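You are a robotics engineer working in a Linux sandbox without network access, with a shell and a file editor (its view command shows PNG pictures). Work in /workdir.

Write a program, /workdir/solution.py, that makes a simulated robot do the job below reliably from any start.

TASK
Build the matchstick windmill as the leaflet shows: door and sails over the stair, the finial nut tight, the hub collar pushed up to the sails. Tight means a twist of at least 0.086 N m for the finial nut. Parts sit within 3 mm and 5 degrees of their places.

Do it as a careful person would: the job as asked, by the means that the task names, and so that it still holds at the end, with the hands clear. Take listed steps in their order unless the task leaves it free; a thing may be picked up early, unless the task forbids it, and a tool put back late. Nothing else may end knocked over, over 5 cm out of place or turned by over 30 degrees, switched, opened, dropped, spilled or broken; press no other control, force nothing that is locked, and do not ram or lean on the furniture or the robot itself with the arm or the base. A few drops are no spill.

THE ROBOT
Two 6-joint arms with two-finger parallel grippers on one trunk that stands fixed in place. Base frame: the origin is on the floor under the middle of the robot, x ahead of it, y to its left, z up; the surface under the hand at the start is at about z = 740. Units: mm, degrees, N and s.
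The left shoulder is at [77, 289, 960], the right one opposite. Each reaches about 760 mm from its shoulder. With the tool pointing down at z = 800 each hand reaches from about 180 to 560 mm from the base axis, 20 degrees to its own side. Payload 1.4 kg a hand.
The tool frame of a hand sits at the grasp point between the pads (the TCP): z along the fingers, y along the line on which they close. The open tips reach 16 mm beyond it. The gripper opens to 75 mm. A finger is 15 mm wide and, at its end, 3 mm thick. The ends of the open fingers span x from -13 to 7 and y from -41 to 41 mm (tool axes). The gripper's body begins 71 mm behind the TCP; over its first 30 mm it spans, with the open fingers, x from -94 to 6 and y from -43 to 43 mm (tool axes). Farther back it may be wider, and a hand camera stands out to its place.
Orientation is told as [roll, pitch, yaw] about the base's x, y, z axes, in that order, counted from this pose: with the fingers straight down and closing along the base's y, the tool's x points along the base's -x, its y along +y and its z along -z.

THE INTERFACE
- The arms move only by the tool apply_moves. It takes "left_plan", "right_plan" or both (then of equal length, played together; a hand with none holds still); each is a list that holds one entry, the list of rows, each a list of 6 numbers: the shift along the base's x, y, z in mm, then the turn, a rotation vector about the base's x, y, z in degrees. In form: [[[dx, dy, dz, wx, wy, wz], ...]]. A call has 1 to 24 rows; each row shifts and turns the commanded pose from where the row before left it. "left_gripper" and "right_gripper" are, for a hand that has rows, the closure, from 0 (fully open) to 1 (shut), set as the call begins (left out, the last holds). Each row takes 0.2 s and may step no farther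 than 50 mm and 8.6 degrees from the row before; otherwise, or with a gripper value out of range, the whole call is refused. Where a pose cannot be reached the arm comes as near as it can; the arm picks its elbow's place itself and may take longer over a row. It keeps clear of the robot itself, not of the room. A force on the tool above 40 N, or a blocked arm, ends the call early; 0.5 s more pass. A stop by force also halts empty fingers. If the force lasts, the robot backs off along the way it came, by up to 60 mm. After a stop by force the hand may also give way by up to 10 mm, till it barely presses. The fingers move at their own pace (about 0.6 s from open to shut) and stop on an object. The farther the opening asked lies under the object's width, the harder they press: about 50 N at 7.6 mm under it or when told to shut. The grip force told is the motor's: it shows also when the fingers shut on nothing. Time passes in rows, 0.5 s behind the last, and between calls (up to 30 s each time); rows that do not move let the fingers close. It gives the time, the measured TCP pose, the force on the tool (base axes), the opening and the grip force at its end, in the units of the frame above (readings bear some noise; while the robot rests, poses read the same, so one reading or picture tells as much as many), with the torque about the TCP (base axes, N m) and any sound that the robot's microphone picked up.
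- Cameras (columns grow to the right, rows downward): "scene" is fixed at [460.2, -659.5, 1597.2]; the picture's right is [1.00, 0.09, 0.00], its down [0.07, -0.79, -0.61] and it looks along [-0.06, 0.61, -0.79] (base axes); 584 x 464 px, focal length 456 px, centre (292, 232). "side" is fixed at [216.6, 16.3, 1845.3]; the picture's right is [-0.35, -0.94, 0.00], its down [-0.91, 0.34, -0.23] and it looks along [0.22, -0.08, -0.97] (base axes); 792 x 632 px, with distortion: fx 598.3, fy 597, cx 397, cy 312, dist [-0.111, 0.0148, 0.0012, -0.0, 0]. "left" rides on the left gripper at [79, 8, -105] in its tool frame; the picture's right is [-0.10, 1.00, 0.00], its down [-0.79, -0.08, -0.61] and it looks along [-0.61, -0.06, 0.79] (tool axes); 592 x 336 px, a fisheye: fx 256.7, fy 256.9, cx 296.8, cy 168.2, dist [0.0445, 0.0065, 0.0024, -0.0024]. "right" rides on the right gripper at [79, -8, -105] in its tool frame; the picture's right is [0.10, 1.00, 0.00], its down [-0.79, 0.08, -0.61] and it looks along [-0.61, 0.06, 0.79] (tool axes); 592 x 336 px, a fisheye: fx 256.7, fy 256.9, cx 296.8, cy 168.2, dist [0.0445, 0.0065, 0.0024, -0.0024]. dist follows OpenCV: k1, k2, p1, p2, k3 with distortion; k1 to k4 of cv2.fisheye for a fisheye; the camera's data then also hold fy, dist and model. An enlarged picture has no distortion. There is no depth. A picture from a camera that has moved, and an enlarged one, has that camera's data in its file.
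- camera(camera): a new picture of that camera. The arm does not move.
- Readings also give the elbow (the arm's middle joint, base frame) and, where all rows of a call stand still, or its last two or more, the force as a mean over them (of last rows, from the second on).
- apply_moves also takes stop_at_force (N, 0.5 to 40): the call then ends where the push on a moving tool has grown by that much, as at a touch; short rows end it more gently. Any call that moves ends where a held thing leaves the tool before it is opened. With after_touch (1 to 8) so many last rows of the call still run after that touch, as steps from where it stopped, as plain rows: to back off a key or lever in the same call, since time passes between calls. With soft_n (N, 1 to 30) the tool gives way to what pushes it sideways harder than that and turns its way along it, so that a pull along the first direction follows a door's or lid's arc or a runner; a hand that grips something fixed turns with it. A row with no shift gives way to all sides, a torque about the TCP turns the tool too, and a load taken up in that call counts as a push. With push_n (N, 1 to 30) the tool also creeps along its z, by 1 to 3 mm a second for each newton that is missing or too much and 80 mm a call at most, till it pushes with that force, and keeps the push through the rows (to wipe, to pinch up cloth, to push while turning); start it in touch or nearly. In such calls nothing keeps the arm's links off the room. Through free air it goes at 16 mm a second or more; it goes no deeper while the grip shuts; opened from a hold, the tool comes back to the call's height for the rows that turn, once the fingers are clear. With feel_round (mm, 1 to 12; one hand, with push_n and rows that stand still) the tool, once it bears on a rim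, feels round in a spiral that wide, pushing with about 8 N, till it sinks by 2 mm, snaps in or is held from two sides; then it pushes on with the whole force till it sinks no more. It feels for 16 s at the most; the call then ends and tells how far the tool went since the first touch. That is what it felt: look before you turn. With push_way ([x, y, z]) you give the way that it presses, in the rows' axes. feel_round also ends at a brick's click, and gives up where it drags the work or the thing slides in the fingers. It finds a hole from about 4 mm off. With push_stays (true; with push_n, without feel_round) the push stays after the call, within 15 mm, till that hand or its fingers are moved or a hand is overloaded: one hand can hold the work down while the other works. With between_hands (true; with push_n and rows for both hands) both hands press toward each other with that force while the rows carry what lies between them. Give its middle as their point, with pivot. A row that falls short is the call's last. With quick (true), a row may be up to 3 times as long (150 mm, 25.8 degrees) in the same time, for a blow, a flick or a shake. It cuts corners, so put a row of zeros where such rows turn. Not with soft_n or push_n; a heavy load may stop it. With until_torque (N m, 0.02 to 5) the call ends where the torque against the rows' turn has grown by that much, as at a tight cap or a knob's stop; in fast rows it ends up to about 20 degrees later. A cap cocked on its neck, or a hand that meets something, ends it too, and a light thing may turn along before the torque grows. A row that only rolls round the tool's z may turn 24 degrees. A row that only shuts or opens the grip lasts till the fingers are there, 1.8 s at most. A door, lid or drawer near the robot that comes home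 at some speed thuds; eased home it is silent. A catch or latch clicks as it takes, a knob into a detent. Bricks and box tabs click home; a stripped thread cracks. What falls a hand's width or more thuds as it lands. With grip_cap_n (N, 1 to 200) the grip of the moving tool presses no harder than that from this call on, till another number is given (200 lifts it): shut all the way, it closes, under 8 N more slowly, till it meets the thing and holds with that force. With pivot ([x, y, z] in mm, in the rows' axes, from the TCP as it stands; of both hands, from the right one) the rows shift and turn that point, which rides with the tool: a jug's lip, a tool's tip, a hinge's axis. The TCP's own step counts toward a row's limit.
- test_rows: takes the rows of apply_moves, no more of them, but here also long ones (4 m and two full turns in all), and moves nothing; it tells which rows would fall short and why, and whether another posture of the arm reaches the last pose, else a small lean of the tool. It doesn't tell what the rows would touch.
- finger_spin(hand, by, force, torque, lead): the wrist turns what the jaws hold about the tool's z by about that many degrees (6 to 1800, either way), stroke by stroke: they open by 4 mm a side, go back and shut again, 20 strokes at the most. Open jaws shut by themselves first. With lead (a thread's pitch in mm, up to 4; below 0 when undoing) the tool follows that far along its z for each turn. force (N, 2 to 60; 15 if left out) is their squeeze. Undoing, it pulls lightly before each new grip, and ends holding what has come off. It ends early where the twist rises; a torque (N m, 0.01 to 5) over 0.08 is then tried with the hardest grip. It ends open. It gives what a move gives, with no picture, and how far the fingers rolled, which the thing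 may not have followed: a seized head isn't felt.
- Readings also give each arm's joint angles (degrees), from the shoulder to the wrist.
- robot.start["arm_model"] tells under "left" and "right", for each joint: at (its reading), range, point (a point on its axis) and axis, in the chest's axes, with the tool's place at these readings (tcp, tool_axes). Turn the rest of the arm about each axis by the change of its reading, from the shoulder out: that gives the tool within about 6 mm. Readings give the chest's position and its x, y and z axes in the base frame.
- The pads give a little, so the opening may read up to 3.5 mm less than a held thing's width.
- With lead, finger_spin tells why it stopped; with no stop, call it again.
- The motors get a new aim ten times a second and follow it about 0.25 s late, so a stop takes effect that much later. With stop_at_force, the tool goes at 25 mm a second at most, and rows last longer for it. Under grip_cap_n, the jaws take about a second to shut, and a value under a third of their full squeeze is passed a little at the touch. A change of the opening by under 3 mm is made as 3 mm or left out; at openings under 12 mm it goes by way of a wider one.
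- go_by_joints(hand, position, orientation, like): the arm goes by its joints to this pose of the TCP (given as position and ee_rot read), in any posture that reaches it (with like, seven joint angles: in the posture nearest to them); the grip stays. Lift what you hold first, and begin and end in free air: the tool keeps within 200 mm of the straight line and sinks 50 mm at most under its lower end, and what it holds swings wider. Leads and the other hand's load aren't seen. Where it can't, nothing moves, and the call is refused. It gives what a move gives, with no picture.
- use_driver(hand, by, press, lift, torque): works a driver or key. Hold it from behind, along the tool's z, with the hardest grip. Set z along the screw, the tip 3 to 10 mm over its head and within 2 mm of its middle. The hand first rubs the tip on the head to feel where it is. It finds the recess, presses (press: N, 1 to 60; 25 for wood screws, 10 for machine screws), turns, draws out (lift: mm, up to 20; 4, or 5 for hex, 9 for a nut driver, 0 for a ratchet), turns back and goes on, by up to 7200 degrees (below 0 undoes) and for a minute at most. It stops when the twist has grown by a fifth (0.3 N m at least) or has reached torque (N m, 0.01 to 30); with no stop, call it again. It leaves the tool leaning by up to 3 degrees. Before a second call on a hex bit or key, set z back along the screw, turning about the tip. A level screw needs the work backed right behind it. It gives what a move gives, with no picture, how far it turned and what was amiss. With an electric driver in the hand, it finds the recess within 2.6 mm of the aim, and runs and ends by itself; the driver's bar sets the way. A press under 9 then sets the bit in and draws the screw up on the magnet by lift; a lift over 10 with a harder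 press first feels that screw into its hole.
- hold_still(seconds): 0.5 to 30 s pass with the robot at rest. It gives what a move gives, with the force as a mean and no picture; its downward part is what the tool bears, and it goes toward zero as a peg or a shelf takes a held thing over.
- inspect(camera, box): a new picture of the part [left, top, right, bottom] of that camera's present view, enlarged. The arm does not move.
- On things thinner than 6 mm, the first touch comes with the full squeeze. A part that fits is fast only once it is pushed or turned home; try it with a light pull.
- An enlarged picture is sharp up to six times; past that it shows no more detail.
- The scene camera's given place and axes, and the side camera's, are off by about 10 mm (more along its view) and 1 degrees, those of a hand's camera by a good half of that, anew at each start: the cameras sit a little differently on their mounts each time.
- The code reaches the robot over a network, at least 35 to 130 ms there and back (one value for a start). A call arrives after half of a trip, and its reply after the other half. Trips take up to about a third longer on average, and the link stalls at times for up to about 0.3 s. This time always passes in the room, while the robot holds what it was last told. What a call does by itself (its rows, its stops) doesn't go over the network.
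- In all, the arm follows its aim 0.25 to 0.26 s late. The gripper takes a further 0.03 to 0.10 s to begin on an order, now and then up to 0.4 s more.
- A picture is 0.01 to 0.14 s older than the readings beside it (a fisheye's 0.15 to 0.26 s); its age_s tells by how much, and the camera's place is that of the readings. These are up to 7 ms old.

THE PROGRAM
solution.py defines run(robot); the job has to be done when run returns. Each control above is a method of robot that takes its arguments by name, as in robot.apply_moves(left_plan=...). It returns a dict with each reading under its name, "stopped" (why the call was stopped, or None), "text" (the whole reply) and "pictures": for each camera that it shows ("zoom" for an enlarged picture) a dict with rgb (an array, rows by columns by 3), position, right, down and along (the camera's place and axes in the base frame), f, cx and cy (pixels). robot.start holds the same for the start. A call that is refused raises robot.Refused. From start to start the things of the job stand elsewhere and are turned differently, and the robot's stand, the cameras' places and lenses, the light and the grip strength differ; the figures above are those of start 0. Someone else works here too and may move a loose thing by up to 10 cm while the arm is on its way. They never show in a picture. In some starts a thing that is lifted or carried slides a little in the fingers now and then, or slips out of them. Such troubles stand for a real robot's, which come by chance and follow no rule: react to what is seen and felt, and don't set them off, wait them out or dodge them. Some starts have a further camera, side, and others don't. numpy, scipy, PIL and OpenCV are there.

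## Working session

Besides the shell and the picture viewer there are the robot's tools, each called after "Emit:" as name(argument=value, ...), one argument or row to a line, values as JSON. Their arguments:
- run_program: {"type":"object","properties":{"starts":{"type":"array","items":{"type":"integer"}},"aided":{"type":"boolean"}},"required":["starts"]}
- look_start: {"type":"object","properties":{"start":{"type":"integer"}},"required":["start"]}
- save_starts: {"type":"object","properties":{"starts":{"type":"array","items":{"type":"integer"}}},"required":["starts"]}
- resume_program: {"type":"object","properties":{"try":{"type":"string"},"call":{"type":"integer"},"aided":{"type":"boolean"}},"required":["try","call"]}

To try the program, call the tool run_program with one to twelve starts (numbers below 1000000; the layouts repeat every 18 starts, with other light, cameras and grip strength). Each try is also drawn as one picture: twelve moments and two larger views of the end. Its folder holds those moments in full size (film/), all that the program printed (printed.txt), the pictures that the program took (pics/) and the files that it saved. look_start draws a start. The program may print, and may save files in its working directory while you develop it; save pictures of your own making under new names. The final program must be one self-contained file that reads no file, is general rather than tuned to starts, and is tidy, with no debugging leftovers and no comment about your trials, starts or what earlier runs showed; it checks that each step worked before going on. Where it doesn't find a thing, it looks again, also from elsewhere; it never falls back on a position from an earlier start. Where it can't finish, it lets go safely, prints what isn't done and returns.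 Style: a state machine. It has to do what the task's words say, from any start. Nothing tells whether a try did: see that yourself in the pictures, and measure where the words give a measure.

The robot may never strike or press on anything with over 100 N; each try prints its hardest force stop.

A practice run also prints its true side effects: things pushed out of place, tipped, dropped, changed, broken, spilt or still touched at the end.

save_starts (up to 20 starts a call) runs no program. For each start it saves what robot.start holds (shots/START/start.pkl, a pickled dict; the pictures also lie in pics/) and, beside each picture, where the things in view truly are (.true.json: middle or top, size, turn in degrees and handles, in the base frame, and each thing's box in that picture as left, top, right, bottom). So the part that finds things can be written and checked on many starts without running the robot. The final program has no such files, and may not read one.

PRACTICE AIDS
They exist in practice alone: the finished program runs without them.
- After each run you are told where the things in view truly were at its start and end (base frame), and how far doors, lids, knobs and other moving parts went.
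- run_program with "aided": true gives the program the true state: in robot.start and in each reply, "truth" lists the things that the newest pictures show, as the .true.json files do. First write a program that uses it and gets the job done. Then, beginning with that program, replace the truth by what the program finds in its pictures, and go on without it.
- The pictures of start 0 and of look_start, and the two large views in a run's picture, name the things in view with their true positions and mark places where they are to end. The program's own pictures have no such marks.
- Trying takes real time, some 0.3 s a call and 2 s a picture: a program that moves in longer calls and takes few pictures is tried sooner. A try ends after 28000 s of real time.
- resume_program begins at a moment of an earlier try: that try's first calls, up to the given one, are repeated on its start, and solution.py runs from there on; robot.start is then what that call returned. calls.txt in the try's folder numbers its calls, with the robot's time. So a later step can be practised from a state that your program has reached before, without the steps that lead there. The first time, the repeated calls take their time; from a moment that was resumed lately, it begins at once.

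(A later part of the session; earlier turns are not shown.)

```bash
cd /workdir && cat src/h_scene.py src/i_parts.py
```

```text
from g_hand import *

# ----------------------------------------------------------------------------
# The scene: what stands where, and how the hands get round it
# ----------------------------------------------------------------------------

MAT_HEIGHT = 752.0
GROUND_ON_BOARD = shift(15, 0, 0)
MAT_COLOUR = np.array(SHADES[MAT][1]) / np.mean(SHADES[MAT][1])


def surroundings_solids():
    """Room to keep out of, from the board's middle: the leaflet behind it, the tools to its right."""
    leaflet = [(x + 0.35 * (z + 12), y, z) for x in (168, 500) for y in (-285, 230) for z in (-12, 330)]
    return [(np.array(leaflet, float), OTHER), box((48, 174), (-690, -478), (-12, 10), OTHER),
            box((-185, 35), (-700, -535), (-12, 110), OTHER)]


class Scene:
    """Both hands and all that is known to stand on the table."""

    def __init__(self, robot):
        self.robot = robot
        self.hands = [Hand(robot, name) for name in SIDES]
        self.board = Body(Shape(board_solids(), 8), shift(450, 100, MAT_HEIGHT))
        self.ground = Body(Shape(ground_solids(), 3), None)
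        self.holders = Body(Shape(holder_solids(), 4), None)
        self.surroundings = Body(Shape(surroundings_solids(), 200), None)
        self.unseen = Body(Shape([box(700, 1400, (-12, 140), OTHER)], 200), None)
        self.keep_out = [self.surroundings, self.unseen]
        self.set_board(self.board.pose)
        self.parts = []

    def set_board(self, at):
        self.board.pose = self.holders.pose = self.surroundings.pose = self.unseen.pose = at
        self.ground.pose = at @ GROUND_ON_BOARD

    def standing(self, without=()):
        """The bodies that are known and not in a hand."""
        held = [hand.load.part for hand in self.hands if hand.load]
        parts = [part for part in self.parts if part.pose is not None and part not in held]
        return [body for body in [self.board, self.ground, self.holders] + parts if body not in without]

    def other(self, hand):
        return self.hands[self.hands[0] is hand]

    # Getting about

    def room(self, hand, tools, opening=None, carried=None, without=(), enough=25.0, brush=0.0):
        """How far the arm keeps from everything at some tool poses; the tips may come nearer the mat by brush."""
        balls = gripper_balls(hand.opening if opening is None else opening)
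        if carried is not None:
            balls = np.vstack([balls, carried])
        centres, radii = link_balls(hand.side, tools)
        centres = np.concatenate([centres, apply(tools, balls[:, :3])], 1)
        tips = np.r_[0 * radii, (balls[:, 2] > 5) * (balls[:, 3] == 0) * brush]
        radii = np.r_[radii, balls[:, 3]]
        things = self.standing([self.board, *without]) + self.keep_out
        return np.min([clearance(centres, radii, things, enough),
                       clearance(centres, radii - tips, [self.board], enough),
                       body_room(hand.side, hand.model.joints(tools, rounds=0))], 0)

    def arm_balls(self, hand, tools):
        balls = np.vstack([BODY_BALLS[[0, 3, 12, 15, 16, 18, -1]] + [0, 0, 0, 10], (-10, 0, -20, 55)])
        centres, radii = link_balls(hand.side, tools)
        return np.concatenate([centres, apply(tools, balls[:, :3])], -2), np.r_[radii, balls[:, 3]]

    def room_between_arms(self, hand, tools, other_tool=None):
        other = self.other(hand)
        theirs, their_radii = self.arm_balls(other, other.tool if other_tool is None else other_tool)
        ours, radii = self.arm_balls(hand, tools)
        return (norm(ours[:, :, None] - theirs) - radii[:, None] - their_radii).min((1, 2))

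    def route(self, hand, goal):
        """Corners, in joint readings, of a way to a pose that keeps clear of everything."""
        start, end = hand.q, hand.model.joints(goal)
        carried = shape_balls(hand.load.part.shape, hand.load.pose) if hand.load else None

        def room_at(qs):
            tools = hand.model.true(np.array(qs))
            return np.minimum(self.room(hand, tools, carried=carried), self.room_between_arms(hand, tools))

        end_rooms = room_at([start, end])

        def free(a, b):
            qs = np.vstack([a, joint_line(hand.side, a, b, 16)])
            away = [norm(forward(hand.side, qs)[:, :3, 3] - forward(hand.side, q)[:3, 3]) for q in (start, end)]
            needed = np.minimum(20, np.minimum(*(r - 1.5 + 0.1 * d for r, d in zip(end_rooms, away))))
            return (room_at(qs[::4]) > needed[::4]).all() and (room_at(qs) > needed).all()

        def raised(tool, up, back):
            inward = unit((shoulder(hand.side) - tool[:3, 3]) * [1, 1, 0])
            q = hand.model.joints(shift(up * Z + back * inward) @ tool)
            return np.clip(q, LOWEST + np.radians([4, 4, 18, 4, 4, 4]), HIGHEST - 4 * DEG)

        if free(start, end):
            return [end]
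        detours = [(0, 0), (30, 0), (60, 20), (0, 60), (110, 30), (50, 110), (170, 60), (130, 150), (240, 130)]
        outs, ins = ([(norm(d), q) for d in detours for q in [raised(tool, *d) if any(d) else own] if free(own, q)]
                     for tool, own in ((hand.tool, start), (goal, end)))
        for (_, a), (_, b) in sorted(itertools.product(outs, ins), key=lambda p: p[0][0] + p[1][0]):
            if free(a, b):
                return [a, b, end]
        raise NoWay(f"the {hand.name} arm finds no free way")

    def travel(self, hand, goal):
        """Takes a hand to a pose through free air, slowing toward the end."""
        path = [hand.q]
        for corner in self.route(hand, goal):
            if norm(corner - path[-1]) > 1e-6:
                path.extend(joint_line(hand.side, path[-1], corner, 26 if hand.load else 36))
        if len(path) > 1:
            hand.follow(path[1:-1] + [path[-1] + share * (path[-2] - path[-1]) for share in (0.4, 0.12, 0)])

    def try_travel(self, hand, goal):
        """Travels to a pose if it is within reach and free; tells whether it was."""
        if slack(hand.model.joints(goal)) > 3 and min(self.room(hand, goal[None])[0],
                                                      self.room_between_arms(hand, goal[None])[0]) > 10:
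            with contextlib.suppress(NoWay):
                self.travel(hand, goal)
                return True
        return False

    def rest_pose(self, hand):
        return pose(tool_axes(hand.side * 25 * DEG, 10 * DEG), (235, hand.side * 400, 1010))

    def park(self, hand):
        if norm(gap(hand.tool, self.rest_pose(hand))[:3]) > 30:
            self.travel(hand, self.rest_pose(hand))

    def aimed(self, hand, point, distance, rot, off_axis=20.0):
        """The tool pose with axes rot that shows a point, from a distance, beside the fingers."""
        sight = hand.mount[:3, :3] @ [0, -np.sin(off_axis * DEG), np.cos(off_axis * DEG)]
        return pose(rot, point - (rot @ (distance * sight + hand.mount[:3, 3])[..., None])[..., 0])

    def viewpoints(self, hand, point, distances):
        """Tool poses within reach that show a point, and the camera's lines of sight."""
        heading, lean, roll, distance = np.stack(np.meshgrid(
            np.radians(np.arange(-75, 76, 15)), np.radians(np.arange(0, 61, 15)), np.radians([-60, -30, 0, 30, 60]),
            distances)).reshape(4, -1)
        tools = self.aimed(hand, point, distance[:, None], tool_axes(hand.bearing(point) + heading, lean, roll))
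        q = hand.model.joints(tools, rounds=0)
        tools = tools[(slack(q) > 8) & (body_room(hand.side, q) > 22) & (tools[:, 2, 3] > MAT_HEIGHT + 60)]
        return tools, point - (tools @ hand.mount)[:, :3, 3]

    def go_to_best(self, hand, tools, costs, point, apart=35.0):
        """Takes a hand to the cheapest of some viewpoints that is free and has a clear view of a point."""
        order = np.argsort(costs + norm(hand.model.joints(tools, rounds=0) - hand.q) / 8)
        order = order[self.room_between_arms(hand, tools[order]) > apart]
        for batch in np.array_split(order[:200], 10) if len(order) > 9 else [order]:
            for tool in tools[batch[self.room(hand, tools[batch]) > 22]] if len(batch) else ():
                try:
                    return self.travel(hand, tool)
                except NoWay:
                    pass
        raise Trouble(f"the {hand.name} hand finds no place to look from")

    def look_along(self, hand, point, sight, distances):
        """Puts a hand where its camera sees a point as nearly as it can along a line of sight."""
        tools, sights = self.viewpoints(hand, point, distances)
        self.go_to_best(hand, tools, 4 * norm(unit(sights) - unit(sight)) + norm(sights) / 300, point)

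    def watch(self, hand, point):
        """Puts a hand where its camera sees a point across the line of sight of the other hand's."""
        theirs = unit(point - (self.other(hand).tool @ self.other(hand).mount)[:3, 3])
        tools, sights = self.viewpoints(hand, point, (230, 290, 360))
        costs = (unit(sights) @ theirs) ** 2 * 3 + norm(sights) / 300 + (unit(sights)[:, 2] + 0.42) ** 2 * 8
        self.go_to_best(hand, tools, costs, point)

    # Looking

    def bodies(self, without=()):
        """All parts and fixtures where they are, held ones too."""
        held = [Body(h.load.part.shape, h.tool @ h.load.pose) for h in self.hands
                if h.load and h.load.part not in without]
        return self.standing(without) + held

    def look(self, hand, point, radius):
        """A view of a ball in the room, with the camera's place checked against the mat."""
        view = self.picture(hand, point, radius)
        if not self.place_camera(hand, view):
            if norm(hand.q - hand.model.latest[0]) > 4 * DEG:
                self.locate(hand)
            view.pose, view.screens[0].pose = hand.tool @ view.mount, hand.tool
            if norm(hand.q - hand.model.latest[0]) < 4 * DEG:
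                view.doubt = carried(ArmModel.SCATTER * 3, view.pose[:3, 3] - hand.tool[:3, 3])
        return view

    def picture(self, hand, point, radius):
        view = hand.picture(point, radius)
        view.screens.append(self.other(hand).gripper())
        return view

    def locate(self, hand, reach=2.0):
        """Checks a camera's place from a wide picture of the mat where it sees the most of it."""
        camera = hand.tool @ hand.mount
        points = apply(self.board.pose, Grid.PIECES[::7, 2:])
        sights = points - camera[:3, 3]
        local = unit(sights) @ camera[:3, :3]
        view = View(hand.lens, camera)
        shown = (local[:, 2] > 0.5) & (np.abs(local[:, 1]) < 0.55) & (unit(sights)[:, 2] < -0.35)
        screens = self.bodies([self.board]) + [h.gripper() for h in self.hands]
        shown[shown] = view.cast(view.project(points[shown]), screens)[3] < 0 if shown.any() else False
        if shown.sum() < 10:
            return False
        near = (local[shown] @ local[shown].T > np.cos(24 * DEG)) / norm(sights[shown]) ** 2
        middle = np.average(points[shown], 0, near[near.sum(1).argmax()])
        return self.place_camera(hand, self.picture(hand, middle, 0.5 * norm(middle - camera[:3, 3])), reach)

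    def place_camera(self, hand, view, reach=2.0):
        """Moves a view's camera to where the mat says it is, and teaches the arm's model that."""
        tool, others = hand.tool, self.bodies([self.board, self.ground])
        lever, expected = view.pose[:3, 3] - tool[:3, 3], view.pose
        view.doubt = 2 * carried(hand.model.uncertainty(hand.q, hand.play), lever)
        view.fit = fit = fit_camera(view, view.doubt, self.board, [self.ground], others, reach)
        if fit.share < 0.65 or fit.count < 100:
            view.pose = expected
            return False
        self.balance(hand, view, others + [self.ground])
        hand.model.learn(hand.q, hand.play, view.pose @ inv(view.mount), carried(fit.doubt, -lever))
        view.doubt = np.linalg.inv(np.linalg.inv(fit.doubt) / 4 + np.linalg.inv(view.doubt))
        view.screens[0].pose = view.pose @ inv(view.mount)
        return True

    def balance(self, hand, view, others):
        """Sets the camera's colour gains so that the mat has its known colour."""
        uv = np.stack(np.meshgrid(*(np.linspace(20, n - 20, 16) for n in view.size)), -1).reshape(-1, 2)
        uv = uv[view.cast(uv, [self.board] + others + view.screens)[1] == MAT]
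        if len(uv) > 40:
            rgb = sample(cv2.blur(view.rgb, (7, 7)), uv)
            seen = np.median(rgb / (rgb.mean(1, keepdims=True) + 1), 0)
            hand.gain = hand.gain * np.clip(MAT_COLOUR / seen * seen.mean(), 0.9, 1.1) ** 0.5

    def measure_mount(self, hand):
        """Finds how the camera sits on the hand from a picture of the open fingers."""
        view = hand.picture(apply(hand.tool, (0, 0, 0)), 72)
        view.pose, view.screens = view.mount, []
        shape = Shape(finger_solids(hand.opening)[:2] + finger_solids(hand.opening)[3:5], 1.5)
        view.screens = [Body(Shape([box((-94, 8), 130, (-100, -42), BLACK)], 200), np.eye(4))]
        fit = fit_shape(shape, np.eye(4), spread(8, 0.5), [view], [], 9)
        if fit.share > 0.45:
            hand.mount_error, hand.mount_known = inv(fit.pose) @ hand.mount_error, True
        return fit

    def ground_in(self, view):
        """The outline in a view of the green ground and, roughly, its middle in the room; or None."""
        red, green, blue = np.moveaxis(cv2.GaussianBlur(view.rgb, (0, 0), 2), 2, 0)
        green = (green > 1.06 * np.maximum(red, blue) + 2).astype(np.uint8)
        best, least = None, 0.55
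        for outline in cv2.findContours(green, cv2.RETR_EXTERNAL, cv2.CHAIN_APPROX_NONE)[0]:
            outline = outline[:, 0].astype(float)
            if len(outline) > 80 and view.shows(outline).all():
                flat = view.on_plane(outline, MAT_HEIGHT + GROUND_SIZE[2])[:, :2].astype(np.float32)
                middle, sides, _ = cv2.minAreaRect(flat)
                unlike = (np.abs(np.log((np.sort(sides) + 1) / GROUND_SIZE[1::-1])).max()
                          + 1 - cv2.contourArea(flat) / (np.prod(sides) + 1))
                if unlike < least:
                    best, least = (outline, np.r_[middle, MAT_HEIGHT + GROUND_SIZE[2]]), unlike
        return best

    def views_of_ground(self, hand):
        """Looks for the ground, first where the board is taken to be and then all round."""
        for aside in ((0, 0), (0, 160), (0, -160), (-110, 0), (90, 0), (-110, 200), (-110, -200)):
            point = self.ground.pose[:3, 3] + (*aside, 0)
            tool = self.aimed(hand, point, 380, tool_axes(hand.bearing(point), 15 * DEG), 18)
            if self.try_travel(hand, tool):
                if not hand.mount_known:
                    self.measure_mount(hand)
                found = self.ground_in(hand.picture(point, 330))
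                view = found and hand.picture(found[1], 170)
                if view and (found := self.ground_in(view)):
                    yield view, *found

    def align_with_ground(self, hand, view, outline):
        """Moves a view's camera, within its doubt, until an outline in it lies on the ground's."""
        start, top = view.pose, self.ground.pose[:3, 3] + GROUND_SIZE * Z
        lever = start[:3, 3] - hand.tool[:3, 3]
        root = np.linalg.cholesky(carried(hand.model.uncertainty(hand.q, hand.play), lever))

        def misses(x):
            view.pose = moved(start, root @ x)
            flat = view.on_plane(outline[::len(outline) // 60], top[2]) - top
            return np.r_[(np.abs(flat) - GROUND_SIZE / 2)[:, :2].max(1) / 5, x]

        misses(least_squares(misses, np.zeros(6), loss="soft_l1").x)
        view.screens[0].pose = view.pose @ inv(view.mount)

    def calibrate(self, hand):
        """Ties a hand's readings to the board, from pictures of the ground taken in several postures."""
        for view, outline, middle in self.views_of_ground(hand):
            if hand is self.hands[0]:
                self.set_board(shift(*middle[:2], MAT_HEIGHT) @ inv(GROUND_ON_BOARD))
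            self.align_with_ground(hand, view, outline)
            if self.place_camera(hand, view, 10):
                break
        else:
            raise Trouble(f"the {hand.name} camera does not find the ground")
        point = self.ground.pose[:3, 3] + GROUND_SIZE * Z
        for aside, lean, roll in ((0, 20, 0), (0, 40, 0), (30, 35, 0), (-30, 35, 0), (0, 30, 50), (0, 30, -50)):
            axes = tool_axes(hand.bearing(point) + aside * DEG, lean * DEG, roll * DEG)
            if self.try_travel(hand, self.aimed(hand, point, 330, axes)):
                self.place_camera(hand, self.picture(hand, point, 120), 6)
from h_scene import *

# ----------------------------------------------------------------------------
# The parts: how each can rest, how it can be held, and where it goes
# ----------------------------------------------------------------------------


def turns_about(axis, count):
    return list(pose(turn(axis, np.arange(count) * 2 * np.pi / count)))


ANYWHERE = (-200, 200)


class Grip:
    """Two faces that lie across y, and the turns that give the part's like pairs of faces.

    The pads should cover the faces, which span xs and zs, about the point best. The finger tips
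    keep a margin inside x_room and z_room, on the sides that they point toward.
    """

    def __init__(self, width, xs, zs, best, x_room=ANYWHERE, z_room=ANYWHERE, turns=(np.eye(4),),
                 margins=(4, 2.5), cost=0):
        self.width, self.spans, self.best = width, np.array([xs, zs], float), np.array(best, float)
        self.room, self.turns, self.margins, self.cost = np.array([x_room, z_room]), turns, margins, cost

    def placements(self):
        """For each way the fingers can point, the best tool poses and their costs."""
        def lattice(spans, step):
            return np.stack(np.meshgrid(*(np.arange(low + step / 2, high, step) for low, high in spans)),
                            -1).reshape(-1, 2)

        near = np.clip(self.spans, self.best[:, None] - 16, self.best[:, None] + 16)
        face, tips = lattice(near, 1.5), lattice(self.best[:, None] + [-12, 12], 1)
        for sign, angle in itertools.product((1, -1), range(0, 360, 10)):
            rot = aligning(Y, sign * Y) @ turn(Y, angle * DEG)
            axes = rot[::2, ::2]
            across, along = np.moveaxis((face - tips[:, None]) @ axes, -1, 0)
            covered = (along < 0) & (along > -26) & (across < 6) & (across > 0.8 * along - 6.9)
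            count = covered.sum(1) + 1e-6
            cost = 9 * np.exp(-count * 1.5 ** 2 / 60) + norm(covered @ face / count[:, None] - self.best) / 2.5
            corners = tips[:, None] + np.outer([-6.9, 6], axes[:, 0])
            inside = np.c_[corners.min(1) - self.room[:, 0], self.room[:, 1] - corners.max(1)]
            inside = inside[:, np.r_[-axes[:, 1], axes[:, 1]] > -0.1].min(1)
            for k in {np.where(inside >= margin, cost, np.inf).argmin() for margin in self.margins}:
                if inside[k] >= min(self.margins) and count[k] * 1.5 ** 2 > 28:
                    tip = np.array([tips[k, 0], 0, tips[k, 1]])
                    yield pose(rot, tip - rot @ (0, 0, FINGER[0][0])), self.cost + cost[k]


class Grasp:
    """The tool's pose in a part's frame, the width it closes on, and how much less it is liked."""

    def __init__(self, tool, width, cost, openings):
        self.tool, self.width, self.cost, self.openings = tool, width, cost, openings


class Part(Body):
    """A part of the kit. It goes along way, over the last depth mm, to its seat on its parent."""

    def __init__(self, name, solids, symmetries, grips, parent, seat, depth, way=-Z):
        super().__init__(Shape(solids), None)
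        self.name, self.symmetries, self.grips = name, symmetries, grips
        self.parent, self.seat, self.depth, self.way = parent, seat, depth, way
        self.doubt, self.built, self.holder, self.in_holder, self.least_tilt = None, False, None, False, 15 * DEG
        self.skin = Skin(self.shape)
        shares = np.bincount(self.skin.materials, minlength=STEEL)[:STEEL]
        self.colour = np.argmax(shares * np.where(np.arange(STEEL) == WOOD, 0.25, 1))
        self.rests = self.find_rests()
        self.ups = np.array([(rest @ s)[2, :3] for rest, _ in self.rests for s in symmetries])
        self.lookalikes = self.find_lookalikes()
        self.grasps = self.find_grasps()

    def find_rests(self):
        """The unlike ways to lie on a plane at height 0, each with the tilt that it can stand."""
        hulls = [ConvexHull(corners) for corners, material in self.shape.solids if material != DARK]
        mass = np.average([h.points.mean(0) for h in hulls], 0, [h.volume for h in hulls])
        corners, rests = np.vstack([h.points for h in hulls]), []
        for *down, offset in np.unique(ConvexHull(corners).equations.round(4), axis=0):
            rest = pose(aligning(down, -Z), (0, 0, -offset))
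            rest[:2, 3] = -apply(rest, self.shape.centre)[:2]
            points, middle = apply(rest, corners), apply(rest, mass)
            foot = ConvexHull(points[points[:, 2] < 0.3, :2], qhull_options="QJ").equations
            tilt = np.arctan2(-(foot[:, :2] @ middle[:2] + foot[:, 2]).max(), middle[2])
            alike = any((s[:3, :3] @ down) @ other[2, :3] < -0.98 for s in self.symmetries for other, _ in rests)
            if tilt > 5 * DEG and not alike:
                rests.append((rest, tilt))
        return sorted(rests, key=lambda r: -r[0][2, 2] - r[1] / 10)

    def find_lookalikes(self):
        """The turns that are no symmetries and yet leave the part looking much the same."""
        corners = max(self.shape.solids, key=lambda solid: ConvexHull(solid[0]).volume)[0]
        middles = [(corners.min(0) + corners.max(0)) / 2, self.shape.centre]
        found = [np.eye(4)]
        for axis, eighths in itertools.product((Z, X, Y), range(1, 8)):
            turns = [about(middle, turn(axis, eighths * 45 * DEG)) for middle in middles]
            offs = [np.abs(self.shape.distance(apply(turned, self.skin.points))).mean() for turned in turns]
            turned = turns[np.argmin(offs)]
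            if min(offs) < 0.085 * self.shape.radius and all(self.apart(turned, other)[1] > 20 for other in found):
                found.append(turned)
        return found[1:]

    def apart(self, a, b):
        """By how many mm and degrees two poses differ, symmetries aside."""
        cosine = (np.einsum("sij,ij->s", np.array(self.symmetries)[:, :3, :3], a[:3, :3].T @ b[:3, :3]).max() - 1) / 2
        return norm(apply(a, self.shape.centre) - apply(b, self.shape.centre)), np.arccos(np.clip(cosine, -1, 1)) / DEG

    def turned(self, poses, vectors):
        """A stack of poses, each turned about the part's middle by a rotation vector."""
        centres = apply(poses, self.shape.centre[None])[:, 0]
        rots = Rotation.from_rotvec(vectors).as_matrix() @ poses[:, :3, :3]
        return pose(rots, centres - rots @ self.shape.centre)

    def find_grasps(self):
        """All ways to put the pads on the gripping places without the hand meeting the part."""
        grasps, itself = [], [Body(self.shape, np.eye(4))]
        for grip in self.grips:
            tools, costs = (np.array(a) for a in zip(*grip.placements()))

            def fits(opening, backs, room):
                balls = gripper_balls(opening)
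                return np.min([clearance(apply(tools @ shift(0, 0, -back), balls[:, :3]), balls[:, 3], itself, 3)
                               for back in backs], 0) > room

            openings = [min(grip.width + spare, FULL_OPENING) for spare in (16, 10, 6)]
            opened = np.transpose([fits(opening, (0, 8, 16, 28), 1.0) for opening in openings])
            for k in np.flatnonzero(fits(grip.width + 2.5, (0,), 0.1) & opened.any(1)):
                wide = list(itertools.compress(openings, opened[k]))
                grasps += [Grasp(turned @ tools[k], grip.width, costs[k], wide) for turned in grip.turns]
        return grasps

    def goal(self):
        return self.parent.pose @ self.seat


def make_parts(ground):
    """The parts in the leaflet's order."""
    once, square, eighths = turns_about(Z, 1), turns_about(Z, 4), turns_about(Z, 8)[:4]

    def by_peg(z, cost):
        return Grip(16, (-8, 8), (z, z + 10), (0, z + 5), z_room=(z, 200), turns=square[:2], cost=cost)

    def by_wall(width):
        half = 0.207 * width
        return Grip(width - 2, (-half, half), (0, 30), (0, 18), (-half - 4, half + 4), (0, 200), eighths, (8,))

    def tier(name, width, band, parent, height):
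        return Part(name, tier_solids(width, band), square, [by_wall(width), by_peg(30, 3)],
                    parent, shift(0, 0, height), 11)

    def sail(name, colour, seat, depth):
        blades = [end @ pose(turn(Z, 90 * DEG)) for end in turns_about(X, 2)]
        grips = [Grip(5, (21.3, 65.9), (-11.8, 11.8), (y, 0), (18, 200), (-11.8, 11.8), blades, (4,), cost)
                 for y, cost in ((35, 0), (52, 1))]
        grips.append(Grip(23.5, (-3.5, 3.5), (-11.7, 11.7), (0, 0), (-3.5, 3.5), turns=[pose(turn(X, 90 * DEG))],
                          margins=(1.5, 0.4)))
        return Part(name, sail_solids(colour), [a @ b for a in turns_about(X, 2) for b in turns_about(Z, 2)],
                    grips, shaft, seat, depth, X)

    stair = Part("stair", stair_solids(), once, [Grip(24, (-4, 16), (0, 13), (7, 7), z_room=(0, 200), margins=(4, 2))],
                 ground, shift(-38, 0, 12), 7)
    door = Part("door tier", door_tier_solids(), once, [by_wall(60), by_peg(30, 3)], ground, shift(10, 0, 12), 11)
    wide = tier("wide tier", 55, RED, door, 30)
    by_boss = Grip(49, (-10, 10), (5, 18), (0, 12), z_room=(5, 200), turns=eighths)
    gallery = Part("gallery", gallery_solids(), square, [by_boss, by_peg(18, 2)], wide, shift(0, 0, 30), 11)
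    medium = tier("medium tier", 49, BLUE, gallery, 18)
    narrow = tier("narrow tier", 44, GREEN, medium, 30)
    by_sides = Grip(40, (-30, 45), (0, 26), (2, 15), z_room=(0, 200), margins=(6,))
    by_top = Grip(15, (-7.5, 7.5), (26, 34), (0, 30), z_room=(26, 200), turns=square[1:2], margins=(1.5,), cost=5)
    head = Part("head", head_solids(), once, [by_sides, by_top], narrow, shift(0, 0, 30), 11)
    roof = Part("roof", roof_solids(), square,
                [Grip(44, (-22, 22), (0, 9), (0, 5), z_room=(0, 200), turns=square[:2], margins=(0.4,))],
                head, shift(0, 0, 26), 31.5)
    by_rim = Grip(17.8, (-3.5, 3.5), (0, 12), (0, 6), (-8.9, 8.9), (-1, 200), turns_about(Z, 24)[:12], (3,))
    nut = Part("finial nut", nut_solids(), turns_about(Z, 24), [by_rim], head, shift(0, 0, 48), 9.5)
    by_faces = [Grip(5, (-7.5, 26.5), (18, 46), best, z_room=(13, 200), margins=(6,), cost=cost)
                for best, cost in (((4, 31), 0), ((13, 37), 2))]
    vane = Part("tail vane", vane_solids(), once, by_faces, head, shift(33.5, 0, 13), 13)
    by_block = Grip(16, (-16, 0), (-8, 8), (-8, 0), (-200, 0), (-8, 8), turns_about(X, 4)[:2])
    shaft = Part("wind shaft", shaft_solids(), turns_about(X, 4), [by_block], head, shift(-30, 0, 15.4), 19, X)
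    red = sail("red sail", RED, shift(-19.5, 0, 0), 29.5)
    blue = sail("blue sail", BLUE, pose(turn(X, 90 * DEG), (-26.5, 0, 0)), 22.5)
    by_flats = Grip(22, (-6, 6), (-4.6, 4.6), (0, 0), (-6, 6), (-11, 11), turns_about(X, 8)[:4], (3, 2))
    collar = Part("hub collar", collar_solids(), [a @ b for a in turns_about(X, 4) for b in turns_about(Z, 2)],
                  [by_flats], shaft, shift(-36, 0, 0), 15.5, X)
    nut.least_tilt = vane.least_tilt = 7 * DEG
    vane.holder, blue.holder = shift(60, -365, 0), pose(turn(X, 90 * DEG), (-100, -275, 66))
    return [stair, door, wide, gallery, medium, narrow, head, roof, nut, vane, shaft, red, blue, collar]
```

```bash
cd /workdir && cat src/j_plan.py src/k_find.py
```

```text
from i_parts import *

# ----------------------------------------------------------------------------
# Planning: with which hand and grasp a part gets to its seat, if need be by way of the mat
# ----------------------------------------------------------------------------

BACK_OFF = 42.0         # how far along the fingers a hand stands off before and after a grasp
LIFT = 34.0             # how far a part is lifted straight up
HOVER = 12.0            # how far a part waits before it meets its parent
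REGRASP_COST = 14.0


class Move:
    """One carry: the hand, the grasp, its opening at both ends, and the part's pose there."""

    def __init__(self, hand, grasp, openings, source, target, final):
        self.hand, self.grasp, self.source, self.target, self.final = hand, grasp, source, target, final
        self.pick_opening, self.leave_opening = openings


class Place:
    """A pose at which a part may be taken or left, the way out of it, and how much less it is liked."""

    def __init__(self, at, out=LIFT * Z, cost=0.0, care=1.0, askew=False):
        self.pose, self.out, self.cost, self.care, self.askew = at, out, cost, care, askew


class Planner:
    """Weighs every grasp of a part, by either hand, at the places where it may be taken or left."""

    def __init__(self, scene, part, held=None):
        self.scene, self.part = scene, part
        self.grasps = part.grasps + ([held] if held else [])
        self.tools = np.array([grasp.tool for grasp in self.grasps])
        self.costs = np.array([grasp.cost for grasp in self.grasps], float)
        self.checked = {}

    def reach_costs(self, place):
        """By hand and grasp, the cost of the arm's posture at the part, on the way out, and backed off."""
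        tools = place.pose @ self.tools
        usable = np.flatnonzero(tools[:, 2, 2] < 0.45)
        tools, costs = tools[usable], np.full((2, len(tools)), np.inf)
        ends = np.stack([tools, shift(place.out) @ tools, tools @ shift(0, 0, -BACK_OFF)])
        joints = np.stack([hand.model.joints(ends, rounds=0) for hand in self.scene.hands], -3)
        least, stretch = slack(joints).min(0), np.maximum(90 - joints[0, ..., 2] / DEG, 0)
        flatness = np.maximum(np.arccos(np.clip(-tools[:, 2, 2], -1, 1)) / DEG - 45, 0)
        cost = (np.maximum(20 - least, 0) / 7) ** 2 + (flatness / 25) ** 2 + place.care * (stretch / 20) ** 2
        for h, hand in enumerate(self.scene.hands):
            free = np.flatnonzero(least[h] > 5)
            free = free[body_room(hand.side, joints[:, h, free]).min(0) > 2] if len(free) else free
            costs[h, usable[free]] = cost[h, free] + place.cost
        return costs

    def room(self, hand, grasp, place):
        """The cost of what stands round a grasp, and the opening to come or go with."""
        tool, best = place.pose @ grasp.tool, (np.inf, None)
        ways = np.array([tool @ shift(0, 0, -back) for back in (0, 12, 26, BACK_OFF)]
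                        + [shift(place.out * share) @ tool for share in (0.5, 1)])
        for opening in grasp.openings:
            least = self.scene.room(hand, ways, opening, without=[self.part], enough=8, brush=5).min()
            if place.askew:
                balls = gripper_balls(opening)
                least = min(least, clearance(apply(ways[:4], balls[:, :3]), balls[:, 3], [self.part], 8).min())
            cost = (8 - least) ** 2 / 10 + (16 - min(opening - grasp.width, 16)) / 4
            if least > 1.2 and cost < best[0]:
                best = cost, opening
            if least > 4 or least < -6:
                break
        return best

    def sources(self):
        """The part's pose, and those into which the closing fingers would turn it."""
        part = self.part
        places = [Place(part.pose)]
        if part.pose[2, 3] < MAT_HEIGHT + 30 and not part.in_holder:
            places += [Place(about(part.centre, turn(Z, angle * DEG)) @ part.pose, cost=abs(angle) / 2.5, askew=True)
                       for angle in (-20, -10, 10, 20)]
        return places

    def goals(self):
        part = self.part
        return [Place(part.goal() @ s, -(part.depth + HOVER) * part.way, care=3) for s in part.symmetries]

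    def spots(self):
        """Places where the part could be left on the mat for another grasp, by the way it rests."""
        part, board = self.part, self.scene.board.pose
        half = BOARD_SIZE / 2 - min(part.shape.radius, 45) - 8
        points = np.array([(x, y, 0) for x in np.linspace(-half[0], half[0], 7)
                           for y in np.linspace(-half[1], half[1], 25)])
        points = apply(board, points)
        others = self.scene.standing([part, self.scene.board])
        column = points[:, None] + np.outer([5, 25, 50], Z)
        room = np.minimum(clearance(column, np.zeros(3), others, 130) - part.shape.radius, 45)
        chosen = []
        for k in np.argsort((points[:, 0] - points[:, 0].min()) / 12 - room):
            if room[k] > 8 and all(norm(points[k] - other) > 75 for other in chosen):
                chosen.append(points[k])
        return [[Place(pose(turn(Z, yaw * DEG), point) @ rest, cost=(max(20 - tilt / DEG, 0) / 6) ** 2)
                 for point in chosen[:12] for yaw in range(0, 360, 30)]
                for rest, tilt in part.rests if tilt > part.least_tilt]

    def floor_costs(self, at):
        """By grasp, the cost of meeting the mat on which the part lies."""
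        lowest = [(apply(at @ g.tool, balls[:, :3])[:, 2] - balls[:, 3]).min() - MAT_HEIGHT
                  for g in self.grasps for balls in [gripper_balls(g.openings[-1])]]
        return np.where(np.array(lowest) > -1, 0, np.inf)

    def plan(self, holder=None, shunned=()):
        """The first move of the cheapest way to the seat; shunned are (hand, grasp) that failed."""
        hands = self.scene.hands
        sources, goals = [Place(None)] if holder else self.sources(), self.goals()
        places = sources + goals
        table = np.array([np.full((2, len(self.tools)), np.inf) if place.pose is None else self.reach_costs(place)
                          for place in places])
        if holder:
            table[0, hands.index(holder), -1] = 0
            self.checked[0, hands.index(holder), len(self.tools) - 1] = None
        for hand, grasp in shunned:
            alike = norm(gaps(self.tools, grasp.tool[None]) * [1, 1, 1, 40, 40, 40]) < 12
            table[:len(sources), hands.index(hand), alike] += 5

        def check(k, h, g):
            """Adds the cost of the room round a grasp, once; tells whether that was new."""
            if (k, h, g) in self.checked:
                return False
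            cost, self.checked[k, h, g] = self.room(hands[h], self.grasps[g], places[k])
            table[k, h, g] += cost
            return cost > 0

        for regrasps in (0, 3):
            while True:
                self.cost, self.legs = self.cheapest(table, len(sources), len(sources + goals), regrasps)
                if not any([check(k, h, g) for ends, h, g in self.legs for k in ends]):
                    break
            if regrasps or self.cost < REGRASP_COST + 6:
                break
            for spots in filter(None, self.spots()):
                floor = self.floor_costs(spots[0].pose)
                table = np.concatenate([table, [self.reach_costs(spot) + floor for spot in spots]])
                places += spots
        if not self.legs:
            raise Trouble(f"no hand can take the {self.part.name} to its place")
        (first, last), h, g = self.legs[0]
        return Move(hands[h], self.grasps[g], (self.checked[first, h, g], self.checked[last, h, g]),
                    places[first].pose, places[last].pose, places[last] in goals)

    def cheapest(self, table, goals, spots, regrasps):
        """The least cost from a source to a goal, and the carries: their two places, hand and grasp.

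        The table's rows are sources, from goals on goals, and from spots on spots.
        """
        flat = table.reshape(len(table), -1)
        live = np.flatnonzero(np.isfinite(flat[goals:]).any(0))
        flat, own = flat[:, live], np.tile(self.costs, table.shape[1])[live]
        onward = np.full(len(table), np.inf)
        onward[goals:spots], stages = 0, []
        for _ in range(regrasps + 1 if len(live) else 0):
            ends = (flat + onward[:, None]).argmin(0)
            totals = flat + (flat[ends, np.arange(len(ends))] + onward[ends] + own)
            stages.append((ends, totals.argmin(1)))
            onward[spots:] = totals[spots:].min(1) + REGRASP_COST
        if not stages or not np.isfinite(totals[:goals].min()):
            return np.inf, []
        legs, place = [], totals[:goals].min(1).argmin()
        for ends, choices in stages[::-1]:
            choice = choices[place]
            legs.append(((place, ends[choice]), *divmod(live[choice], len(self.costs))))
            place = ends[choice]
            if place < spots:
                break
        return totals[:goals].min(), legs
from j_plan import *

# ----------------------------------------------------------------------------
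# Finding loose parts: guess poses from the colours, then fit them to the edges
# ----------------------------------------------------------------------------

LEVEL = spread([3, 3, 0.3], [0.3, 0.3, 6])
LEANING = spread(3, 8)


class Evidence:
    """For each pixel of a view, how much likelier it shows each material than the empty table."""

    def __init__(self, view, known=(), backdrop=()):
        self.view = view
        rgb = view.plain(view.pose[:3, 3] + view.range * view.pose[:3, 2])
        costs = costs_of(cv2.GaussianBlur(rgb, (0, 0), 1.0)[::2, ::2])
        empty = np.minimum(costs[..., [MAT, TABLE, BLACK]].min(2), 3)
        self.odds = np.clip(empty[..., None] - costs[..., :BEECH], -2.5, 2.5).astype(np.float16)
        self.coloured = ((empty - np.minimum(costs[..., :STEEL].min(2), costs[..., BEECH]) > 1)
                         & ~view.covered(backdrop)[::2, ::2])
        self.free = np.ones(empty.shape, bool)
        self.cover(view.screens + list(known))

    def cover(self, bodies):
        mask = cv2.dilate(self.view.covered(bodies).astype(np.uint8), np.ones((7, 7)))
        self.free &= mask[::2, ::2] == 0

    def look_up(self, uv, materials):
        """The odds of materials at pixels, and whether the pixels tell anything."""
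        u, v = np.moveaxis(np.clip(uv / 2 + 0.5, 0, np.array(self.free.shape[::-1]) - 1).astype(int), -1, 0)
        return self.odds[v, u, materials], self.view.shows(uv, 0) & self.free[v, u]

    def weigh(self, skin, poses):
        """For a stack of poses, roughly: the odds summed over the part's area, and the share of it in view."""
        view, out = self.view, np.zeros((2, len(poses)))
        near = np.flatnonzero(view.shows(view.project(poses[:, :3, 3]), -90) & (view.local(poses[:, :3, 3])[:, 2] > 30))
        if len(near):
            local = (inv(view.pose) @ poses[near]).astype(np.float32)
            rot = np.swapaxes(local[:, :3, :3], 1, 2)
            points = skin.points.astype(np.float32) @ rot + local[:, None, :3, 3]
            facing = np.maximum(-(skin.normals.astype(np.float32) @ rot @ unit(local[:, :3, 3])[..., None])[..., 0], 0)
            odds, seen = self.look_up(points[..., :2] / points[..., 2:] * view.f + view.middle, skin.materials)
            out[:, near] = (facing * seen * odds).sum(1) * skin.area, (facing * seen).sum(1) / facing.sum(1)
        return out

    def weigh_closely(self, body):
        """The odds summed over the area that a body covers, and that area, in square mm."""
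        view, step = self.view, max(0.6, body.shape.radius / 50)
        scale = view.f / view.local(body.centre)[2]
        corners = view.project(apply(body.pose, body.shape.corners))
        uv = np.stack(np.meshgrid(*(np.arange(low, high, step * scale) for low, high in
                                    zip(corners.min(0), corners.max(0)))), -1).reshape(-1, 2)
        materials = view.cast(uv, [body])[1]
        odds, seen = self.look_up(uv[materials != OTHER], materials[materials != OTHER])
        return np.array([odds[seen].sum(dtype=float), seen.sum()]) * step ** 2


class Sighting:
    """A part fitted to some views, and how well the colours and the edges bear that out."""

    def __init__(self, part, at, doubt, evidence, others, reach):
        fit = fit_shape(part.shape, at, doubt, [e.view for e in evidence], others, reach)
        odds, area = sum(e.weigh_closely(Body(part.shape, fit.pose)) for e in evidence)
        self.pose, self.doubt, self.share, self.evidence = fit.pose, fit.doubt, fit.share, evidence
        self.colour = odds / (area + 1)
        self.merit = odds / 100 + 0.1 * fit.count * (2 - 1 / max(fit.share, 0.05))
        self.good = self.share > 0.45 and self.colour > 0.2 and fit.count > 12
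        self.lead = np.inf


class Finder:
    """Finds where the loose parts lie."""

    def __init__(self, scene):
        self.scene, self.random = scene, np.random.default_rng(0)

    def evidence(self, view, part=None):
        scene = self.scene
        return Evidence(view, scene.bodies([scene.board, part]), [scene.surroundings])

    def floor(self, points):
        """The height of the table, the board or the ground under some points."""
        local = points[..., :2] - self.scene.board.pose[:2, 3]
        on_board = (np.abs(local) < BOARD_SIZE / 2).all(-1)
        on_ground = (np.abs(local - GROUND_ON_BOARD[:2, 3]) < GROUND_SIZE[:2] / 2 + 4).all(-1)
        return MAT_HEIGHT + BOARD_THICKNESS * (on_board - 1.0) + GROUND_SIZE[2] * on_ground

    def settle(self, part, poses):
        """Lets poses down onto what lies under them, and tells where that is flat; there the part lies level."""
        outline = np.vstack([part.shape.corners, part.skin.points[:60]])
        flat = np.ptp(self.floor(apply(poses, outline)), axis=1) == 0
        up = (poses[:, :3, :3] @ part.ups[(poses[:, 2, :3] @ part.ups.T).argmax(1)][..., None])[..., 0]
        tilt = np.arccos(np.clip(up[:, 2], -1, 1))
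        poses = part.turned(poses, unit(np.cross(up, Z)) * (tilt * (flat | (tilt < 4 * DEG)))[:, None])
        points = apply(poses, outline)
        poses[:, 2, 3] += (self.floor(points) - points[..., 2]).max(1)
        return poses, flat

    def traces(self, part, evidence):
        """The lines of sight, as eyes and rays, to pixels of the part's most telling colour."""
        eyes, rays, board = [], [], self.scene.board.pose[:3, 3]
        for e in evidence:
            mask = e.free & e.coloured & (e.odds[..., part.colour] > 0.5)
            uv = 2.0 * np.argwhere(cv2.erode(mask.astype(np.uint8), np.ones((2, 2))))[:, ::-1]
            uv = uv[(np.abs(e.view.on_plane(uv, MAT_HEIGHT) - board)[:, :2] < BOARD_SIZE / 2 + [130, 200]).all(1)]
            rays.append(e.view.rays(uv))
            eyes.append(np.tile(e.view.pose[:3, 3], (len(uv), 1)))
        return np.vstack(eyes), np.vstack(rays)

    def guesses(self, part, eyes, rays):
        """For each line of sight, a chance pose in which it would meet that colour on the part."""
        random, count, board = self.random, len(rays), self.scene.board.pose[:3, 3]
        spots = meet_level(eyes, rays, MAT_HEIGHT + 10)
        rests = np.array([rest for rest, _ in part.rests])
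        rests = rests[np.maximum(random.integers(-len(rests) // 3, len(rests), count), 0)]
        poses = pose(turn(Z, random.uniform(0, 2 * np.pi, count)), spots) @ rests
        beyond = np.abs(spots - board)[:, :2] - BOARD_SIZE / 2
        outward = np.eye(3)[beyond.argmax(1)] * np.sign(spots - board)
        tilt = random.uniform(-25, 40, count).clip(0) * DEG * (np.abs(beyond.max(1)) < part.shape.radius + 10)
        poses = part.turned(poses, np.cross(Z, outward) * tilt[:, None])
        own = part.skin.points[random.choice(np.flatnonzero(part.skin.materials == part.colour), count)]
        for _ in range(2):
            points = apply(self.settle(part, poses)[0], own[:, None])[:, 0]
            poses[:, :3, 3] += meet_level(eyes, rays, points[:, 2:]) - points
        return self.settle(part, poses)[0]

    def scores(self, part, evidence, poses):
        odds, shown = sum(e.weigh(part.skin, poses) for e in evidence)
        inside = self.scene.surroundings.shape.distance(poses[:, :3, 3] - self.scene.board.pose[:3, 3]) < -8
        return np.where(inside, -np.inf, odds / np.maximum(shown, 1))

    def likeliest(self, part, evidence, poses):
        """Improves guesses by the colours alone, and gives the best few that are turned unlike."""
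        for width in (1, 0.7, 0.5, 0.35, 0.25, 0.15, 0):
            scores, best = self.scores(part, evidence, poses), []
            for k in np.argsort(-scores)[:300]:
                if len(best) < 7 and all(part.apart(poses[k], poses[b])[1] > 30 for b in best):
                    best.append(k)
            if width:
                steps = self.random.normal(size=(len(best) * 40, 6)) * width
                steps *= np.r_[[0.2 * part.shape.radius] * 3, 10 * DEG, 10 * DEG, 20 * DEG]
                tries = shift(steps[:, :3]) @ part.turned(np.repeat(poses[best], 40, 0), steps[:, 3:])
                poses = np.vstack([poses[best], self.settle(part, tries)[0]])
        return [poses[k] for k in best if scores[k] > 0.7 * scores[best[0]] > 0][:4]

    def showing(self, part, at, evidence):
        """The few views that show most of a part at a pose."""
        shown = [e.weigh(part.skin, at[None])[1, 0] for e in evidence]
        return [evidence[k] for k in np.argsort(shown)[::-1][:3] if shown[k] > 0.3]

    def sight_resting(self, part, at, evidence):
        poses, flat = self.settle(part, at[None])
        return Sighting(part, poses[0], LEVEL if flat[0] else LEANING, evidence, self.scene.bodies([part]), 4)

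    def best_of(self, part, sightings):
        """The best of some sightings, with its lead over those that are turned otherwise."""
        best = max(sightings, key=lambda s: s.merit)
        best.lead = min([best.merit - s.merit for s in sightings if part.apart(s.pose, best.pose)[1] > 20], default=np.inf)
        return best

    def rivals(self, part, sighting):
        """The sightings of the ways to lie that look much like this one."""
        poses = [sighting.pose @ turned for turned in part.lookalikes]
        lying = min((part.ups @ sighting.pose[2, :3]).max(), 0.97) - 0.02
        return [self.sight_resting(part, at, sighting.evidence) for at in poses if (part.ups @ at[2, :3]).max() > lying]

    def identify(self, part, evidence):
        """The best sighting of a part in some views; None if it is not there."""
        if part.holder is not None:
            at = self.scene.board.pose @ part.holder
            if showing := self.showing(part, at, evidence):
                held = Sighting(part, at, spread(1, 2), showing, self.scene.bodies([part]), 3)
                if held.good:
                    return held
        eyes, rays = self.traces(part, evidence)
        spots = meet_level(eyes, rays, MAT_HEIGHT + 10)
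        for _ in range(3):
            if len(rays) < 12:
                break
            _, cell, crowd = np.unique(spots[:, :2] // 30, axis=0, return_inverse=True, return_counts=True)
            chance = 1 / (crowd[cell.ravel()] + 40.0)
            picked = self.random.choice(len(rays), 700, p=chance / chance.sum())
            poses = self.guesses(part, eyes[picked], rays[picked])
            near = norm(spots - spots[picked[self.scores(part, evidence, poses).argmax()]]) < max(part.shape.radius, 30)
            picked = self.random.choice(np.flatnonzero(near), 600)
            poses = self.likeliest(part, evidence, self.guesses(part, eyes[picked], rays[picked]))
            if poses and (showing := self.showing(part, poses[0], evidence)):
                found = [self.sight_resting(part, at, showing) for at in poses]
                best = self.best_of(part, found)
                if best.share > 0.35:
                    best = self.best_of(part, found + self.rivals(part, best))
                if best.good:
                    return best
            eyes, rays, spots = eyes[~near], rays[~near], spots[~near]
        return None
```

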